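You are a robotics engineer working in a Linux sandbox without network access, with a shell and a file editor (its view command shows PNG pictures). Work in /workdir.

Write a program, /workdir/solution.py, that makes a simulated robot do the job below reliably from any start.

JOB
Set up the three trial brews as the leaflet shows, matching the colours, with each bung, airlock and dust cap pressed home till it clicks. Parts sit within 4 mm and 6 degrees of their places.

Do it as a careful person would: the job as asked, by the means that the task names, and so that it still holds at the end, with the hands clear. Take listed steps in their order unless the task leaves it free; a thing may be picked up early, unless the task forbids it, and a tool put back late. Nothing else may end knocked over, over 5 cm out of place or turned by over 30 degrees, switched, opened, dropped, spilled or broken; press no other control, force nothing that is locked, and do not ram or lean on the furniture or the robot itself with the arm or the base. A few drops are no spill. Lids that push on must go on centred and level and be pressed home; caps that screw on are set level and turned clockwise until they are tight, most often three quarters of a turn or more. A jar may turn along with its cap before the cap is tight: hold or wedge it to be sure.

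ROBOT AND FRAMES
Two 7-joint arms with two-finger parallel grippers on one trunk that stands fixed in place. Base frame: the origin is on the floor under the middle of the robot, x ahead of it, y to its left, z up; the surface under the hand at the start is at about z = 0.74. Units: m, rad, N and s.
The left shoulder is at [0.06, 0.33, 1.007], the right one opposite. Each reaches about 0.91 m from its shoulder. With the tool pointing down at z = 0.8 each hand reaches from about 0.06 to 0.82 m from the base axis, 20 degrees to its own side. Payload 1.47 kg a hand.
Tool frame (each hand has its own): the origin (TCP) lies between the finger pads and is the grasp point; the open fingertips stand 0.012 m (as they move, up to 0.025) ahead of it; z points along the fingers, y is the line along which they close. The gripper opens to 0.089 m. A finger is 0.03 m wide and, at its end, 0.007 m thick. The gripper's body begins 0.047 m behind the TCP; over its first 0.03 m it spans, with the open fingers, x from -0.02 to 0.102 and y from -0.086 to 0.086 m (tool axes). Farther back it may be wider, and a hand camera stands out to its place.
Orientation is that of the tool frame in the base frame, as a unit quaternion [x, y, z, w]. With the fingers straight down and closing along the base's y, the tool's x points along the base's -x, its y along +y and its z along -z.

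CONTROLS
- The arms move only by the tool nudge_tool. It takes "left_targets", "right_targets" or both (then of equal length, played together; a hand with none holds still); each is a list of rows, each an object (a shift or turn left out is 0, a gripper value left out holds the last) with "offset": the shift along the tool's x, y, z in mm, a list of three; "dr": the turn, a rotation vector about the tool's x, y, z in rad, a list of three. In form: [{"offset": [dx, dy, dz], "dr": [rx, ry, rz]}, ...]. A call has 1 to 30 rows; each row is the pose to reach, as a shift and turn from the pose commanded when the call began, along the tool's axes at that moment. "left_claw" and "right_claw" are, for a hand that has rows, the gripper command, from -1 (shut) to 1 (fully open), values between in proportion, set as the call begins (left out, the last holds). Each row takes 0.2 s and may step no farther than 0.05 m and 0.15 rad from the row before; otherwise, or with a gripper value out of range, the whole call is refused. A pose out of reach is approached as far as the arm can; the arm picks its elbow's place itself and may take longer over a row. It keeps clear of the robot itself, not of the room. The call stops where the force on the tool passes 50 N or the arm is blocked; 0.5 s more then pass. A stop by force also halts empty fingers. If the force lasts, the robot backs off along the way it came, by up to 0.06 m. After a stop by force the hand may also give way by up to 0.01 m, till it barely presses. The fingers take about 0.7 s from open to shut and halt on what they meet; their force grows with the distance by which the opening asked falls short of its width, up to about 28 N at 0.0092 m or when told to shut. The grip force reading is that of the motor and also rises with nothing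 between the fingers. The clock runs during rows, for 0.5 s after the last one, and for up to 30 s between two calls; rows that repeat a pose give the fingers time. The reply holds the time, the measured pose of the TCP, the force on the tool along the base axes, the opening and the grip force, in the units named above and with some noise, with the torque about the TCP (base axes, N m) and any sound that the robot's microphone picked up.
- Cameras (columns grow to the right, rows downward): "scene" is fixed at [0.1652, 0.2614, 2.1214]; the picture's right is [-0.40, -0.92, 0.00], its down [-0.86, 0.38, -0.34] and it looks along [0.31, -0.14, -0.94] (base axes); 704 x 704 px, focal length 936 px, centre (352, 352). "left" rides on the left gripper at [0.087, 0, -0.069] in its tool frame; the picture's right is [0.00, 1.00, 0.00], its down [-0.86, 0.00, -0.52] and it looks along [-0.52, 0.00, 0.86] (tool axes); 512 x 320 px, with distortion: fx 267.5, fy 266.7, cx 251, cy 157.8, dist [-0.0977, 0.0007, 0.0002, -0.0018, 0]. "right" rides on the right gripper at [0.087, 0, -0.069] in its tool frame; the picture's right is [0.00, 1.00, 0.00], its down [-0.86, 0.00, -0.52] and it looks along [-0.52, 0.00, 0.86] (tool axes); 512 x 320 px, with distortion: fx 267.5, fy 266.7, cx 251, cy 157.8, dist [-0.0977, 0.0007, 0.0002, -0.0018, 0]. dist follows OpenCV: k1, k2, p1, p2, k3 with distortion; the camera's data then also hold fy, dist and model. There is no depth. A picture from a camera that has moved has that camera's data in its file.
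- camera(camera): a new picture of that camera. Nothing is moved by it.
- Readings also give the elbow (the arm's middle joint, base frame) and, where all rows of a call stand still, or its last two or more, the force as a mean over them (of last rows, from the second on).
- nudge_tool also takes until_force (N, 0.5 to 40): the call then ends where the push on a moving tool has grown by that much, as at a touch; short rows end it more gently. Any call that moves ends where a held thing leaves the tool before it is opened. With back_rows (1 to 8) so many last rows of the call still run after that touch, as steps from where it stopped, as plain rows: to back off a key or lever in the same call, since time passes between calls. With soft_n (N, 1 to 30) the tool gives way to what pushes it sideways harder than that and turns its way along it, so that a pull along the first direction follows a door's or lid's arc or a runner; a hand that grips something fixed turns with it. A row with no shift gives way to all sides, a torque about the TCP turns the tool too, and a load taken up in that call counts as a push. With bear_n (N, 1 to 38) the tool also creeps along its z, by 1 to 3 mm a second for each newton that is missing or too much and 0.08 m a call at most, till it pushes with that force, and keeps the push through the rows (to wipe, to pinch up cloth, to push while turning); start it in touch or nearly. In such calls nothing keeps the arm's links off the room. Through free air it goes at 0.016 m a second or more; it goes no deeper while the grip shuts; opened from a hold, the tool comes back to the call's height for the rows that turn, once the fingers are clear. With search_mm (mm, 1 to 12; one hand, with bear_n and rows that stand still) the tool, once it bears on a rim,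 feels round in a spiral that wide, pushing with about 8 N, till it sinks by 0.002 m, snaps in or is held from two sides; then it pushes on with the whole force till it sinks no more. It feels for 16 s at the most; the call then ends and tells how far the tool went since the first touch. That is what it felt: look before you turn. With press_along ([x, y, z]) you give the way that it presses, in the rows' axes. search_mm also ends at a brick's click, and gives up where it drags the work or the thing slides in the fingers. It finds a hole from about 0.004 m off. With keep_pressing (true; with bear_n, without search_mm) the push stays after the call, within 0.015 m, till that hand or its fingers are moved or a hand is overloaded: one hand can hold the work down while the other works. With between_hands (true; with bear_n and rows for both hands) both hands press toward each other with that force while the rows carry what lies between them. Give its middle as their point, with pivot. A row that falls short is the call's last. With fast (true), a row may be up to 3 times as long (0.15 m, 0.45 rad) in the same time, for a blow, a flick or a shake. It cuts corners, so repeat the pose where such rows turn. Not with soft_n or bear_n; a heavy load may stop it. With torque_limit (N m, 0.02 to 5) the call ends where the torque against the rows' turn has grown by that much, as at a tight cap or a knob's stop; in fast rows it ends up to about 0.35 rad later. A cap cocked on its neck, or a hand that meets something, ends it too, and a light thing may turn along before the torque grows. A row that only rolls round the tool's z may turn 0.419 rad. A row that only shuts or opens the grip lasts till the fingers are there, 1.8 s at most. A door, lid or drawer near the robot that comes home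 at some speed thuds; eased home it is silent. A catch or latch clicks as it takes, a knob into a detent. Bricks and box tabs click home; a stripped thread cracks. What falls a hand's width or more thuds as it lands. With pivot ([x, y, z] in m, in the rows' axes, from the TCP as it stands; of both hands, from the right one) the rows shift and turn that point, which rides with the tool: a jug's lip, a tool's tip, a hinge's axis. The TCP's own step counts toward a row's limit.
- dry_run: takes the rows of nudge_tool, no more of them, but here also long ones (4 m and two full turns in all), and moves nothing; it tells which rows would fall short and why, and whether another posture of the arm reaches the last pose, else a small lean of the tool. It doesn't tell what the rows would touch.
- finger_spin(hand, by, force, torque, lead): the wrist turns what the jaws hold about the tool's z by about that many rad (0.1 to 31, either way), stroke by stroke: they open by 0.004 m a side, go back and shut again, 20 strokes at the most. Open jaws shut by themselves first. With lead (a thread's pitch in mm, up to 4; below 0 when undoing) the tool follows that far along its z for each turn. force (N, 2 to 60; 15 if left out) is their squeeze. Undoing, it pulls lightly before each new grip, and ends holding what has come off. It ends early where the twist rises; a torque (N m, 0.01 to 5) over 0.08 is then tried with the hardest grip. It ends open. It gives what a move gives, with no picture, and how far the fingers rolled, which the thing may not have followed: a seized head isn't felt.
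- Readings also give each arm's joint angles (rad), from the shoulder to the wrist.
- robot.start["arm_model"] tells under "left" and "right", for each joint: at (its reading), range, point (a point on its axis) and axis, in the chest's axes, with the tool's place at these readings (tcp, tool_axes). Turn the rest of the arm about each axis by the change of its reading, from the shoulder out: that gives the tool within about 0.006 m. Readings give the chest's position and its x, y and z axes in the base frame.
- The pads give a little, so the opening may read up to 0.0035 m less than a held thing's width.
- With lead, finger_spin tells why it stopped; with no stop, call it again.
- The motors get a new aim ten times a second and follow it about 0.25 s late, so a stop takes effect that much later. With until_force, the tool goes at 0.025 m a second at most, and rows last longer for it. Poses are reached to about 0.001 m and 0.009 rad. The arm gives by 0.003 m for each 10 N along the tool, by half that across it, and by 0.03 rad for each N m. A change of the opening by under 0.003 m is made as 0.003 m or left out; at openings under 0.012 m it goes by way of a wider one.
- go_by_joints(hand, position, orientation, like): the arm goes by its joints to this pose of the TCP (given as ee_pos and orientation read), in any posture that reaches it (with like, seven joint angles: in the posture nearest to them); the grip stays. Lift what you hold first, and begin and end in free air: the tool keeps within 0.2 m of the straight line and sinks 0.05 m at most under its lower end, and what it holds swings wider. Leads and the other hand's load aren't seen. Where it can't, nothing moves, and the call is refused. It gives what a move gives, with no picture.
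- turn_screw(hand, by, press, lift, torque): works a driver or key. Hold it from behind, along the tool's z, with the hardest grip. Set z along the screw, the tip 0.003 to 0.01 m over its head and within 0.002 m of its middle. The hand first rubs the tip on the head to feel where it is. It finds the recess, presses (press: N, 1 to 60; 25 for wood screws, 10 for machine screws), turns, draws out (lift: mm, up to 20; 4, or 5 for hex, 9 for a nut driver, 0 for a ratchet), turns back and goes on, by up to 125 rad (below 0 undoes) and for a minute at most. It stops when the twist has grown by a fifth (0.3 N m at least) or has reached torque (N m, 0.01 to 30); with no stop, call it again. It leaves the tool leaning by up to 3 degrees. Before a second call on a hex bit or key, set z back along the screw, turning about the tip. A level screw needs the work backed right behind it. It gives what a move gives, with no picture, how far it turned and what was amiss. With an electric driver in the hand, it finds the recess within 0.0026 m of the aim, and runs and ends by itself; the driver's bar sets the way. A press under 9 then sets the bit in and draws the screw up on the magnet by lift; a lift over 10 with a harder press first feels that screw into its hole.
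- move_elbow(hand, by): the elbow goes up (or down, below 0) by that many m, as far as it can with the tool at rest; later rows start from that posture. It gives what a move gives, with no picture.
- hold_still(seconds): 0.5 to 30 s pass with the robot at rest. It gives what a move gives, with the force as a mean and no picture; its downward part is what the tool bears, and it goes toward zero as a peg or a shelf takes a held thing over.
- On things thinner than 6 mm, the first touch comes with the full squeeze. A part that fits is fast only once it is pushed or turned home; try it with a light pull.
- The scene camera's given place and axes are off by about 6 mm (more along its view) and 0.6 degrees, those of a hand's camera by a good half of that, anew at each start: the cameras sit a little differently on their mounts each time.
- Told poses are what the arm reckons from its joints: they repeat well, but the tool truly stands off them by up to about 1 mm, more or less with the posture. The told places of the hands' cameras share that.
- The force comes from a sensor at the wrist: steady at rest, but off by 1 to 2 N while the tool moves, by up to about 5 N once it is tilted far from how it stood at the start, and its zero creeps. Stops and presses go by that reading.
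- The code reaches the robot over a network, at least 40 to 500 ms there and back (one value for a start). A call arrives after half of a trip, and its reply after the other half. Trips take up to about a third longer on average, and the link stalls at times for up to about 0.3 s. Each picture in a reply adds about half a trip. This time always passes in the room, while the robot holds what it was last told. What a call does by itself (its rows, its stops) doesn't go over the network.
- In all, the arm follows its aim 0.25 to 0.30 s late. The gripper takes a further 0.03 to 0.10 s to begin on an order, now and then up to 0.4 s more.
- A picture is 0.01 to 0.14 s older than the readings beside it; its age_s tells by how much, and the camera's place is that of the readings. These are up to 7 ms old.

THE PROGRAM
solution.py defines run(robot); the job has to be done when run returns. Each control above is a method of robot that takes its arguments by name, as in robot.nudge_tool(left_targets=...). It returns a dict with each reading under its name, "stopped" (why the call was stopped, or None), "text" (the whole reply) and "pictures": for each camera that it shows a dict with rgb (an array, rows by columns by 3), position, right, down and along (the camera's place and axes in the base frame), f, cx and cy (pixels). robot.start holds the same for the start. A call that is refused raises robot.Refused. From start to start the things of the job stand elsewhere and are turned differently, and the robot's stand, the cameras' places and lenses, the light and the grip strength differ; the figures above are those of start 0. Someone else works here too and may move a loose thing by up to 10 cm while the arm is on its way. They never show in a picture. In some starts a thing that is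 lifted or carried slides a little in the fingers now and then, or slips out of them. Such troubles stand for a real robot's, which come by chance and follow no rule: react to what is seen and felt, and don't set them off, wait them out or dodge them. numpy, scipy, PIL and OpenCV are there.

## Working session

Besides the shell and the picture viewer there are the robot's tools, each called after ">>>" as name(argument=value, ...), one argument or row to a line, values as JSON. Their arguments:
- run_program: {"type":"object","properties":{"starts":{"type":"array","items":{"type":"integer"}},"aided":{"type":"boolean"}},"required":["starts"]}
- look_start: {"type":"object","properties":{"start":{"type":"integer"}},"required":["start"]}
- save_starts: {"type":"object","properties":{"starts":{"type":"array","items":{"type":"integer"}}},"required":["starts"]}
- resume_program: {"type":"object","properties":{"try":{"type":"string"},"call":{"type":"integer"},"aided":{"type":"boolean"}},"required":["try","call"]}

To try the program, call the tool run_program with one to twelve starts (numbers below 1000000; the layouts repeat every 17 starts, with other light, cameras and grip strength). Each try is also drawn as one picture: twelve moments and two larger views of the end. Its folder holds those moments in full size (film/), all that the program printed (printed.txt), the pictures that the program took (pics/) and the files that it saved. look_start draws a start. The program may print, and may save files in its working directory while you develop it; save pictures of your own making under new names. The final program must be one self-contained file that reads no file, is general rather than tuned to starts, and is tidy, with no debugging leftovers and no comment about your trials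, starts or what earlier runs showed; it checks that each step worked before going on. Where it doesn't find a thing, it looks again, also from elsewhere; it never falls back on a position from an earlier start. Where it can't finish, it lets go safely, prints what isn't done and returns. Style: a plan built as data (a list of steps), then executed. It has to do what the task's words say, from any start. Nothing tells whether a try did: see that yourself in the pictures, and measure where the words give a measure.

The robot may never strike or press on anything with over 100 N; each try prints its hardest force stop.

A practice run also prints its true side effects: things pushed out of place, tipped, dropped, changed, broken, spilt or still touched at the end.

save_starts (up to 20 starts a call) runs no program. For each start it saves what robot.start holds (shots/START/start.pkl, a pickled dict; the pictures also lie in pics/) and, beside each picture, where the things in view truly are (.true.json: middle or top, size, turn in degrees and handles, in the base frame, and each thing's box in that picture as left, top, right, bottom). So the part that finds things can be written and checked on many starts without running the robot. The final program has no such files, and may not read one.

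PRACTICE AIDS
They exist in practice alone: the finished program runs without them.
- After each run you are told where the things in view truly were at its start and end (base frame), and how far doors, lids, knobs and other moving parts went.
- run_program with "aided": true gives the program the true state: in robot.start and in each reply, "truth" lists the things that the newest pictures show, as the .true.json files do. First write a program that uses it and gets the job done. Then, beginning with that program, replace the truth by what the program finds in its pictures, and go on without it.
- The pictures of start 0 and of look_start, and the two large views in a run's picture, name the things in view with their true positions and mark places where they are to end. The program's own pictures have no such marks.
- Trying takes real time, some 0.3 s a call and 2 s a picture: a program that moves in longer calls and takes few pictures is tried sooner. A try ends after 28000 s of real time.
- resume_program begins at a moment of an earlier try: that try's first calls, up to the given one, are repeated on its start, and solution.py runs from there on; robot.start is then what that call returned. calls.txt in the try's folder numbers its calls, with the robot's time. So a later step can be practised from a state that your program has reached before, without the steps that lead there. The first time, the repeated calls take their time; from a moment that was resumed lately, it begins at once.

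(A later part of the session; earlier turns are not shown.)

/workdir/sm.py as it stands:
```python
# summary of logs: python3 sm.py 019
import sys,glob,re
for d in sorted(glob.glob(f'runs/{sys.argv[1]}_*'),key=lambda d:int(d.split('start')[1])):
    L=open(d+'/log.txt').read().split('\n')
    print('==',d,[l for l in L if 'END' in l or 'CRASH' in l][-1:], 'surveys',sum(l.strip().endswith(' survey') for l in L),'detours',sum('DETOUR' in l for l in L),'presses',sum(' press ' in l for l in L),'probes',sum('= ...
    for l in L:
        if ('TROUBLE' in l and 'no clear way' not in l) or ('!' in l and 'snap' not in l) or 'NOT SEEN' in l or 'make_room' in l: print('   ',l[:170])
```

>>> run_program(
  starts=[17,18,19,22,23,24,27,28,29,33],
  aided=true,
)

```text
start 17: the program ran to its end; ended at 1528 s after 1064 calls; force stops 0; side effects: none; picture: runs/026_start17/film.png
truly, at the start (base frame, m): bottle holder middle [0.663, -0.006, 0.76], turned 9.0 degrees; trial bottle middle [0.757, 0.4, 0.817], turned -141.0 degrees; trial bottle middle [0.722, 0.251, 0.817], turned 59.0 degrees; trial bottle middle [0.463, 0.372, 0.769], turned 110.0 degrees; bored bung middle [0.761, -0.127, 0.754], turned -54.0 degrees; airlock middle [0.729, -0.202, 0.788], turned 81.0 degrees; dust cap middle [0.616, -0.339, 0.756], turned 104.0 degrees; bored bung middle [0.587, -0.123, 0.755], turned 179.0 degrees; airlock middle [0.844, -0.195, 0.754], turned -177.0 degrees; dust cap middle [0.673, -0.332, 0.756], turned -90.0 degrees; bored bung middle [0.55, -0.276, 0.755], turned -81.0 degrees; airlock middle [0.695, -0.258, 0.765], turned -138.0 degrees; dust cap middle [0.673, -0.188, 0.756], turned -90.0 degrees; airlock board middle [0.678, -0.26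, 0.756], turned -90.0 degrees
truly, at the end (base frame, m): bottle holder middle [0.664, -0.006, 0.76], turned 9.0 degrees; trial bottle middle [0.576, -0.02, 0.821], turned 159.0 degrees; trial bottle middle [0.664, -0.006, 0.821], turned 45.0 degrees; trial bottle middle [0.752, 0.007, 0.821], turned -161.0 degrees; bored bung middle [0.576, -0.02, 0.889], turned -26.0 degrees; airlock middle [0.576, -0.02, 0.919], turned 97.0 degrees; dust cap middle [0.576, -0.02, 0.954], turned 149.0 degrees; bored bung middle [0.664, -0.006, 0.889], turned 108.0 degrees; airlock middle [0.664, -0.006, 0.919], turned -57.0 degrees; dust cap middle [0.664, -0.006, 0.954], turned -90.0 degrees; bored bung middle [0.752, 0.007, 0.889], turned 98.0 degrees; airlock middle [0.752, 0.007, 0.919], turned -70.0 degrees; dust cap middle [0.752, 0.007, 0.954], turned -17.0 degrees

start 18: the program ran to its end; ended at 834 s after 672 calls; force stops 0; side effects: none; picture: runs/026_start18/film.png
truly, at the start (base frame, m): bottle holder middle [0.67, 0.103, 0.76], turned 178.0 degrees; trial bottle middle [0.698, 0.479, 0.817], turned -75.0 degrees; trial bottle middle [0.606, 0.203, 0.784], turned 55.0 degrees; trial bottle middle [0.598, 0.594, 0.769], turned -6.0 degrees; bored bung middle [0.59, -0.237, 0.764], turned -10.0 degrees; airlock middle [0.584, -0.088, 0.762], turned 131.0 degrees; dust cap middle [0.794, -0.224, 0.753], turned 157.0 degrees; bored bung middle [0.579, -0.153, 0.764], turned -54.0 degrees; airlock middle [0.683, -0.229, 0.764], turned 87.0 degrees; dust cap middle [0.661, -0.264, 0.756], turned 79.0 degrees; bored bung middle [0.713, -0.173, 0.764], turned 112.0 degrees; airlock middle [0.713, -0.325, 0.765], turned 16.0 degrees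; dust cap middle [0.65, -0.106, 0.756], turned -93.0 degrees
truly, at the end (base frame, m): bottle holder middle [0.67, 0.103, 0.76], turned 178.0 degrees; trial bottle middle [0.761, 0.101, 0.821], turned -121.0 degrees; trial bottle middle [0.671, 0.104, 0.821], turned 114.0 degrees; trial bottle middle [0.58, 0.107, 0.821], turned 12.0 degrees; bored bung middle [0.761, 0.101, 0.889], turned 19.0 degrees; airlock middle [0.761, 0.101, 0.919], turned -123.0 degrees; dust cap middle [0.762, 0.101, 0.954], turned -168.0 degrees; bored bung middle [0.671, 0.104, 0.889], turned -24.0 degrees; airlock middle [0.671, 0.104, 0.919], turned 57.0 degrees; dust cap middle [0.671, 0.104, 0.954], turned 168.0 degrees; bored bung middle [0.58, 0.107, 0.889], turned 140.0 degrees; airlock middle [0.58, 0.107, 0.919], turned -56.0 degrees; dust cap middle [0.58, 0.107, 0.954], turned -108.0 degrees

start 19: the program ran to its end; ended at 893 s after 700 calls; force stops 0; side effects: none; picture: runs/026_start19/film.png
truly, at the start (base frame, m): bottle holder middle [0.58, 0.042, 0.76], turned -155.0 degrees; trial bottle middle [0.682, 0.326, 0.817], turned -102.0 degrees; trial bottle middle [0.825, 0.211, 0.769], turned 98.0 degrees; trial bottle middle [0.569, 0.485, 0.769], turned -180.0 degrees; bored bung middle [0.666, -0.391, 0.764], turned -92.0 degrees; airlock middle [0.764, -0.09, 0.755], turned 88.0 degrees; dust cap middle [0.673, -0.322, 0.756], turned -92.0 degrees; bored bung middle [0.545, -0.254, 0.754], turned -112.0 degrees; airlock middle [0.699, -0.455, 0.759], turned -152.0 degrees; dust cap middle [0.65, -0.216, 0.756], turned 48.0 degrees; bored bung middle [0.619, -0.302, 0.764], turned -82.0 degrees; airlock middle [0.838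, -0.285, 0.755], turned -12.0 degrees; dust cap middle [0.714, -0.258, 0.756], turned -2.0 degrees; airlock board middle [0.678, -0.322, 0.756], turned -92.0 degrees; bottle board middle [0.623, 0.293, 0.745], turned -87.0 degrees
truly, at the end (base frame, m): bottle holder middle [0.581, 0.042, 0.76], turned -155.0 degrees; trial bottle middle [0.663, 0.082, 0.821], turned -133.0 degrees; trial bottle middle [0.58, 0.043, 0.821], turned 66.0 degrees; trial bottle middle [0.5, 0.005, 0.821], turned -165.0 degrees; bored bung middle [0.663, 0.082, 0.889], turned 28.0 degrees; airlock middle [0.663, 0.082, 0.919], turned 9.0 degrees; dust cap middle [0.663, 0.082, 0.954], turned -93.0 degrees; bored bung middle [0.58, 0.043, 0.889], turned -81.0 degrees; airlock middle [0.58, 0.043, 0.919], turned -133.0 degrees; dust cap middle [0.58, 0.043, 0.954], turned 15.0 degrees; bored bung middle [0.5, 0.005, 0.889], turned -56.0 degrees; airlock middle [0.5, 0.005, 0.919], turned 69.0 degrees; dust cap middle [0.5, 0.005, 0.954], turned 26.0 degrees

start 22: the program ran to its end; ended at 867 s after 696 calls; force stops 0; side effects: none; picture: runs/026_start22/film.png
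truly, at the start (base frame, m): bottle holder middle [0.617, -0.102, 0.76], turned 103.0 degrees; trial bottle middle [0.599, 0.279, 0.817], turned 8.0 degrees; trial bottle middle [0.578, 0.115, 0.817], turned -165.0 degrees; trial bottle middle [0.473, 0.238, 0.817], turned 174.0 degrees; bored bung middle [0.473, -0.487, 0.764], turned -119.0 degrees; airlock middle [0.723, -0.335, 0.755], turned -3.0 degrees; dust cap middle [0.571, -0.395, 0.756], turned -91.0 degrees; bored bung middle [0.468, -0.313, 0.764], turned 36.0 degrees; airlock middle [0.651, -0.397, 0.788], turned -91.0 degrees; dust cap middle [0.538, -0.483, 0.756], turned -134.0 degrees; bored bung middle [0.514, -0.378, 0.764], turned 149.0 degrees; airlock middle [0.646, -0.538, 0.755], turned -84.0 degrees; dust cap middle [0.575, -0.291, 0.756], turned 97.0 degrees; bottle board middle [0.545, 0.191, 0.745], turned -97.0 degrees; airlock board middle [0.576, -0.395, 0.756], turned -91.0 degrees
truly, at the end (base frame, m): bottle holder middle [0.618, -0.101, 0.76], turned 103.0 degrees; trial bottle middle [0.638, -0.189, 0.821], turned 6.0 degrees; trial bottle middle [0.619, -0.101, 0.821], turned 148.0 degrees; trial bottle middle [0.599, -0.013, 0.821], turned 178.0 degrees; bored bung middle [0.638, -0.189, 0.889], turned -32.0 degrees; airlock middle [0.638, -0.189, 0.919], turned 62.0 degrees; dust cap middle [0.638, -0.189, 0.954], turned -91.0 degrees; bored bung middle [0.619, -0.101, 0.889], turned 77.0 degrees; airlock middle [0.619, -0.101, 0.919], turned -61.0 degrees; dust cap middle [0.619, -0.101, 0.954], turned -104.0 degrees; bored bung middle [0.599, -0.013, 0.889], turned -151.0 degrees; airlock middle [0.599, -0.013, 0.919], turned 57.0 degrees; dust cap middle [0.599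, -0.013, 0.954], turned 141.0 degrees

start 23: the program ran to its end; ended at 774 s after 635 calls; force stops 0; side effects: none; picture: runs/026_start23/film.png
truly, at the start (base frame, m): bottle holder middle [0.497, 0.052, 0.76], turned -139.0 degrees; trial bottle middle [0.697, 0.32, 0.817], turned 24.0 degrees; trial bottle middle [0.551, 0.251, 0.817], turned -94.0 degrees; trial bottle middle [0.436, 0.383, 0.769], turned -101.0 degrees; bored bung middle [0.529, -0.359, 0.764], turned 12.0 degrees; airlock middle [0.695, -0.198, 0.788], turned -87.0 degrees; dust cap middle [0.606, -0.271, 0.756], turned -120.0 degrees; bored bung middle [0.521, -0.177, 0.764], turned -175.0 degrees; airlock middle [0.751, -0.267, 0.775], turned -70.0 degrees; dust cap middle [0.623, -0.346, 0.756], turned -87.0 degrees; bored bung middle [0.69, -0.133, 0.755], turned 3.0 degrees; dust cap middle [0.596, -0.169, 0.756], turned -92.0 degrees; bottle board middle [0.617, 0.341, 0.745], turned -99.0 degrees
truly, at the end (base frame, m): bottle holder middle [0.496, 0.052, 0.76], turned -139.0 degrees; trial bottle middle [0.564, 0.111, 0.821], turned -21.0 degrees; trial bottle middle [0.495, 0.052, 0.821], turned -109.0 degrees; trial bottle middle [0.427, -0.007, 0.821], turned 126.0 degrees; bored bung middle [0.564, 0.111, 0.889], turned 73.0 degrees; airlock middle [0.564, 0.111, 0.919], turned -57.0 degrees; dust cap middle [0.564, 0.111, 0.954], turned -90.0 degrees; bored bung middle [0.495, 0.052, 0.889], turned -168.0 degrees; airlock middle [0.495, 0.052, 0.919], turned 67.0 degrees; dust cap middle [0.495, 0.052, 0.954], turned -60.0 degrees; bored bung middle [0.427, -0.007, 0.889], turned 60.0 degrees; airlock middle [0.427, -0.007, 0.919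], turned -13.0 degrees; dust cap middle [0.427, -0.007, 0.954], turned -59.0 degrees

start 24: the program ran to its end; ended at 1461 s after 1024 calls; force stops 0; side effects: none; picture: runs/026_start24/film.png
truly, at the start (base frame, m): bottle holder middle [0.542, 0.01, 0.76], turned -61.0 degrees; trial bottle middle [0.614, 0.326, 0.817], turned 99.0 degrees; trial bottle middle [0.485, 0.231, 0.817], turned -33.0 degrees; trial bottle middle [0.444, 0.511, 0.769], turned 15.0 degrees; bored bung middle [0.488, -0.366, 0.764], turned -80.0 degrees; airlock middle [0.741, -0.198, 0.755], turned -177.0 degrees; dust cap middle [0.566, -0.28, 0.756], turned 144.0 degrees; bored bung middle [0.464, -0.224, 0.764], turned -80.0 degrees; airlock middle [0.72, -0.307, 0.754], turned -171.0 degrees; dust cap middle [0.589, -0.376, 0.756], turned 97.0 degrees; bored bung middle [0.504, -0.298, 0.764], turned -163.0 degrees; airlock middle [0.692, -0.427, 0.754], turned 102.0 degrees; dust cap middle [0.511, -0.199, 0.756], turned -154.0 degrees; airlock board middle [0.55, -0.283, 0.756], turned -80.0 degrees; bottle board middle [0.52, 0.328, 0.745], turned -73.0 degrees
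truly, at the end (base frame, m): bottle holder middle [0.542, 0.01, 0.76], turned -61.0 degrees; trial bottle middle [0.499, 0.089, 0.821], turned 69.0 degrees; trial bottle middle [0.542, 0.01, 0.821], turned -30.0 degrees; trial bottle middle [0.584, -0.069, 0.821], turned 20.0 degrees; bored bung middle [0.499, 0.089, 0.889], turned -50.0 degrees; airlock middle [0.499, 0.089, 0.919], turned -162.0 degrees; dust cap middle [0.499, 0.089, 0.954], turned -179.0 degrees; bored bung middle [0.542, 0.01, 0.889], turned -66.0 degrees; airlock middle [0.542, 0.01, 0.919], turned 58.0 degrees; dust cap middle [0.542, 0.01, 0.954], turned 134.0 degrees; bored bung middle [0.584, -0.069, 0.889], turned -167.0 degrees; airlock middle [0.584, -0.069, 0.919], turned 133.0 degrees; dust cap middle [0.584, -0.069, 0.954], turned -124.0 degrees

start 27: the program ran to its end; ended at 943 s after 702 calls; force stops 0; side effects: none; picture: runs/026_start27/film.png
truly, at the start (base frame, m): bottle holder middle [0.554, -0.097, 0.76], turned -43.0 degrees; trial bottle middle [0.704, 0.167, 0.817], turned 92.0 degrees; trial bottle middle [0.553, 0.119, 0.817], turned 160.0 degrees; trial bottle middle [0.58, 0.22, 0.817], turned 76.0 degrees; bored bung middle [0.543, -0.511, 0.764], turned 27.0 degrees; airlock middle [0.455, -0.41, 0.755], turned -38.0 degrees; dust cap middle [0.639, -0.356, 0.756], turned 96.0 degrees; bored bung middle [0.571, -0.367, 0.764], turned 3.0 degrees; airlock middle [0.703, -0.41, 0.788], turned -90.0 degrees; dust cap middle [0.653, -0.487, 0.756], turned 171.0 degrees; bored bung middle [0.562, -0.438, 0.764], turned 6.0 degrees; airlock middle [0.773, -0.48, 0.755], turned 0.0 degrees; dust cap middle [0.636, -0.294,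 0.754], turned -144.0 degrees; bottle board middle [0.633, 0.207, 0.745], turned -83.0 degrees; airlock board middle [0.628, -0.41, 0.756], turned -90.0 degrees
truly, at the end (base frame, m): bottle holder middle [0.554, -0.097, 0.76], turned -43.0 degrees; trial bottle middle [0.487, -0.036, 0.821], turned 77.0 degrees; trial bottle middle [0.554, -0.098, 0.821], turned 115.0 degrees; trial bottle middle [0.62, -0.159, 0.821], turned 56.0 degrees; bored bung middle [0.487, -0.036, 0.889], turned 101.0 degrees; airlock middle [0.487, -0.036, 0.919], turned 9.0 degrees; dust cap middle [0.487, -0.036, 0.954], turned 136.0 degrees; bored bung middle [0.554, -0.098, 0.889], turned 24.0 degrees; airlock middle [0.554, -0.098, 0.919], turned -60.0 degrees; dust cap middle [0.554, -0.098, 0.954], turned -165.0 degrees; bored bung middle [0.62, -0.159, 0.889], turned 50.0 degrees; airlock middle [0.62, -0.159, 0.919], turned 59.0 degrees; dust cap middle [0.62, -0.159, 0.954], turned -138.0 degrees

start 28: the program ran to its end; ended at 902 s after 683 calls; force stops 0; side effects: none; picture: runs/026_start28/film.png
truly, at the start (base frame, m): bottle holder middle [0.591, -0.053, 0.76], turned 177.0 degrees; trial bottle middle [0.591, 0.197, 0.817], turned -82.0 degrees; trial bottle middle [0.646, 0.023, 0.797], turned 154.0 degrees; trial bottle middle [0.5, 0.201, 0.817], turned 142.0 degrees; bored bung middle [0.476, -0.464, 0.764], turned -101.0 degrees; airlock middle [0.557, -0.312, 0.765], turned 82.0 degrees; dust cap middle [0.484, -0.349, 0.756], turned -79.0 degrees; bored bung middle [0.42, -0.518, 0.754], turned 124.0 degrees; airlock middle [0.616, -0.498, 0.765], turned -153.0 degrees; dust cap middle [0.56, -0.511, 0.756], turned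 54.0 degrees; bored bung middle [0.603, -0.427, 0.764], turned 117.0 degrees; airlock middle [0.71, -0.527, 0.755], turned -36.0 degrees; dust cap middle [0.535, -0.422, 0.756], turned -122.0 degrees; airlock board middle [0.578, -0.41, 0.756], turned -90.0 degrees; bottle board middle [0.542, 0.19, 0.745], turned -82.0 degrees
truly, at the end (base frame, m): bottle holder middle [0.592, -0.053, 0.76], turned 177.0 degrees; trial bottle middle [0.682, -0.057, 0.821], turned -82.0 degrees; trial bottle middle [0.591, -0.052, 0.821], turned -172.0 degrees; trial bottle middle [0.502, -0.047, 0.821], turned 127.0 degrees; bored bung middle [0.682, -0.057, 0.889], turned -88.0 degrees; airlock middle [0.682, -0.057, 0.919], turned 150.0 degrees; dust cap middle [0.682, -0.057, 0.954], turned -94.0 degrees; bored bung middle [0.591, -0.052, 0.889], turned -124.0 degrees; airlock middle [0.591, -0.052, 0.919], turned -104.0 degrees; dust cap middle [0.591, -0.052, 0.954], turned 84.0 degrees; bored bung middle [0.502, -0.047, 0.889], turned 160.0 degrees; airlock middle [0.502, -0.047, 0.919], turned 68.0 degrees; dust cap middle [0.502, -0.047, 0.954], turned -62.0 degrees

start 29: the program ran to its end; ended at 875 s after 714 calls; force stops 1, the hardest at 50 N; side effects: none; picture: runs/026_start29/film.png
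truly, at the start (base frame, m): bottle holder middle [0.434, 0.002, 0.76], turned -161.0 degrees; trial bottle middle [0.611, 0.381, 0.817], turned -14.0 degrees; trial bottle middle [0.488, 0.244, 0.817], turned 25.0 degrees; trial bottle middle [0.353, 0.414, 0.769], turned -90.0 degrees; bored bung middle [0.476, -0.395, 0.755], turned 18.0 degrees; airlock middle [0.68, -0.027, 0.755], turned 89.0 degrees; dust cap middle [0.597, -0.265, 0.756], turned -168.0 degrees; bored bung middle [0.473, -0.168, 0.764], turned -137.0 degrees; airlock middle [0.495, -0.315, 0.765], turned 14.0 degrees; dust cap middle [0.573, -0.332, 0.756], turned -90.0 degrees; bored bung middle [0.477, -0.261, 0.764], turned -108.0 degrees; airlock middle [0.651, -0.368, 0.787], turned -130.0 degrees; dust cap middle [0.573, -0.188, 0.756], turned -90.0 degrees; airlock board middle [0.578, -0.26, 0.756], turned -90.0 degrees
truly, at the end (base frame, m): bottle holder middle [0.434, 0.003, 0.76], turned -161.0 degrees; trial bottle middle [0.518, 0.032, 0.821], turned -60.0 degrees; trial bottle middle [0.435, 0.002, 0.821], turned 14.0 degrees; trial bottle middle [0.349, -0.025, 0.821], turned 130.0 degrees; bored bung middle [0.518, 0.032, 0.889], turned -145.0 degrees; airlock middle [0.518, 0.032, 0.919], turned -21.0 degrees; dust cap middle [0.518, 0.032, 0.954], turned -123.0 degrees; bored bung middle [0.435, 0.002, 0.889], turned -152.0 degrees; airlock middle [0.435, 0.002, 0.919], turned -47.0 degrees; dust cap middle [0.435, 0.002, 0.954], turned -60.0 degrees; bored bung middle [0.349, -0.025, 0.889], turned -51.0 degrees; airlock middle [0.349, -0.025, 0.919], turned -37.0 degrees; dust cap middle [0.349, -0.025, 0.954], turned -45.0 degrees

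start 33: the program ran to its end; ended at 861 s after 632 calls; force stops 0; side effects: none; picture: runs/026_start33/film.png
truly, at the start (base frame, m): bottle holder middle [0.546, 0.043, 0.76], turned 24.0 degrees; trial bottle middle [0.622, 0.398, 0.817], turned 72.0 degrees; trial bottle middle [0.548, 0.305, 0.817], turned 114.0 degrees; trial bottle middle [0.566, 0.472, 0.817], turned 14.0 degrees; bored bung middle [0.498, -0.366, 0.754], turned -70.0 degrees; airlock middle [0.699, -0.042, 0.754], turned -88.0 degrees; dust cap middle [0.623, -0.21, 0.756], turned -90.0 degrees; bored bung middle [0.497, -0.082, 0.754], turned -93.0 degrees; airlock middle [0.703, -0.21, 0.788], turned -90.0 degrees; dust cap middle [0.617, -0.328, 0.754], turned -157.0 degrees; bored bung middle [0.571, -0.109, 0.764], turned -139.0 degrees; airlock middle [0.792, -0.271, 0.755], turned 178.0 degrees; dust cap middle [0.623, -0.138, 0.756], turned -90.0 degrees; airlock board middle [0.628, -0.21, 0.756], turned -90.0 degrees; gingham napkin middle [0.626, -0.518, 0.761], its own corners [[0.591, -0.467, 0.74], [0.537, -0.539, 0.74], [0.736, -0.616, 0.74], [0.697, -0.449, 0.74]], 32% lying open; bottle board middle [0.621, 0.392, 0.745], turned -76.0 degrees
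truly, at the end (base frame, m): bottle holder middle [0.547, 0.044, 0.76], turned 24.0 degrees; trial bottle middle [0.465, 0.007, 0.821], turned 45.0 degrees; trial bottle middle [0.547, 0.043, 0.821], turned 64.0 degrees; trial bottle middle [0.629, 0.08, 0.821], turned -47.0 degrees; bored bung middle [0.465, 0.007, 0.889], turned -117.0 degrees; airlock middle [0.465, 0.007, 0.919], turned 150.0 degrees; dust cap middle [0.465, 0.007, 0.954], turned -45.0 degrees; bored bung middle [0.547, 0.043, 0.889], turned -97.0 degrees; airlock middle [0.547, 0.043, 0.919], turned -74.0 degrees; dust cap middle [0.547, 0.043, 0.954], turned -138.0 degrees; bored bung middle [0.629, 0.08, 0.889], turned -137.0 degrees; airlock middle [0.629, 0.08, 0.919], turned 70.0 degrees; dust cap middle [0.63, 0.08, 0.954], turned -105.0 degrees
```

```bash
cd /workdir; python3 sm.py 026 | cut -c1-190
```

```text
== runs/026_start17 ['1063  1528 END cpu 117 MB 298'] surveys 1 detours 5 presses 0 probes 72
     909  1284  TROUBLE in insert : the blue dust cap would not go in
== runs/026_start18 [' 666   834 END cpu 92 MB 304'] surveys 1 detours 1 presses 0 probes 14
     131   211  TROUBLE in insert : there is no way to look at the yellow dot
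== runs/026_start19 [' 698   893 END cpu 101 MB 274'] surveys 1 detours 2 presses 2 probes 14
     372   516  ! stopped in row 3 (right hand): the held thing left the tool; the commanded pose is now the measured one 
     662   845  ! stopped in row 3 (right hand): the held thing left the tool; the commanded pose is now the measured one 
== runs/026_start22 [' 694   867 END cpu 104 MB 299'] surveys 2 detours 1 presses 1 probes 13
     310   395  ! stopped in row 3 (right hand): the held thing left the tool; the commanded pose is now the measured one 
     377   474  TROUBLE in prepare : the red airlock is no longer where it was
== runs/026_start23 [' 634   774 END cpu 101 MB 269'] surveys 1 detours 0 presses 1 probes 22
     288   369  ! stopped in row 3 (left hand): the held thing left the tool; the commanded pose is now the measured one 
== runs/026_start24 ['1022  1461 END cpu 105 MB 269'] surveys 1 detours 1 presses 2 probes 82
     371   570  TROUBLE in take : the yellow airlock is no longer where it was
     654   926  TROUBLE in insert : the yellow airlock would not go in
== runs/026_start27 [' 700   943 END cpu 143 MB 297'] surveys 3 detours 1 presses 0 probes 12
     156   245  ! stopped in row 3 (left hand): the held thing left the tool; the commanded pose is now the measured one 
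     156   245  TROUBLE in take : the blue bottle slipped out of the fingers
     202   328  TROUBLE in prepare : the blue bottle is no longer where it was
== runs/026_start28 [' 683   902 END cpu 93 MB 276'] surveys 1 detours 2 presses 1 probes 18
     283   407  ! stopped in row 1 (right hand): the held thing left the tool; the commanded pose is now the measured one 
== runs/026_start29 [' 678   874 END cpu 100 MB 276'] surveys 1 detours 0 presses 1 probes 17
== runs/026_start33 [' 630   861 END cpu 108 MB 275'] surveys 1 detours 2 presses 0 probes 12
```

```bash
cd /workdir && wc -l src/*.py && cat build.py
```

```text
   118 src/a_geom.py
   229 src/b_kinds.py
    86 src/c_kin.py
   202 src/d_view.py
   191 src/e_fit.py
   172 src/f_find.py
   142 src/g_parts.py
   203 src/h_arm.py
   137 src/i_scene.py
   183 src/j_plan.py
   487 src/k_job.py
  2150 total
import glob,sys
s='\n\n'.join(open(f).read().strip('\n')+'\n' for f in sorted(glob.glob('src/*.py')))
if 'dev' in sys.argv: s+=open('dev_tail.py').read().replace('exec(DEV_TRACES)',open('dev_traces.py').read())
open('solution.py','w').write(s);compile(s,'solution.py','exec');print(len(s.split('\n')),'lines')
```

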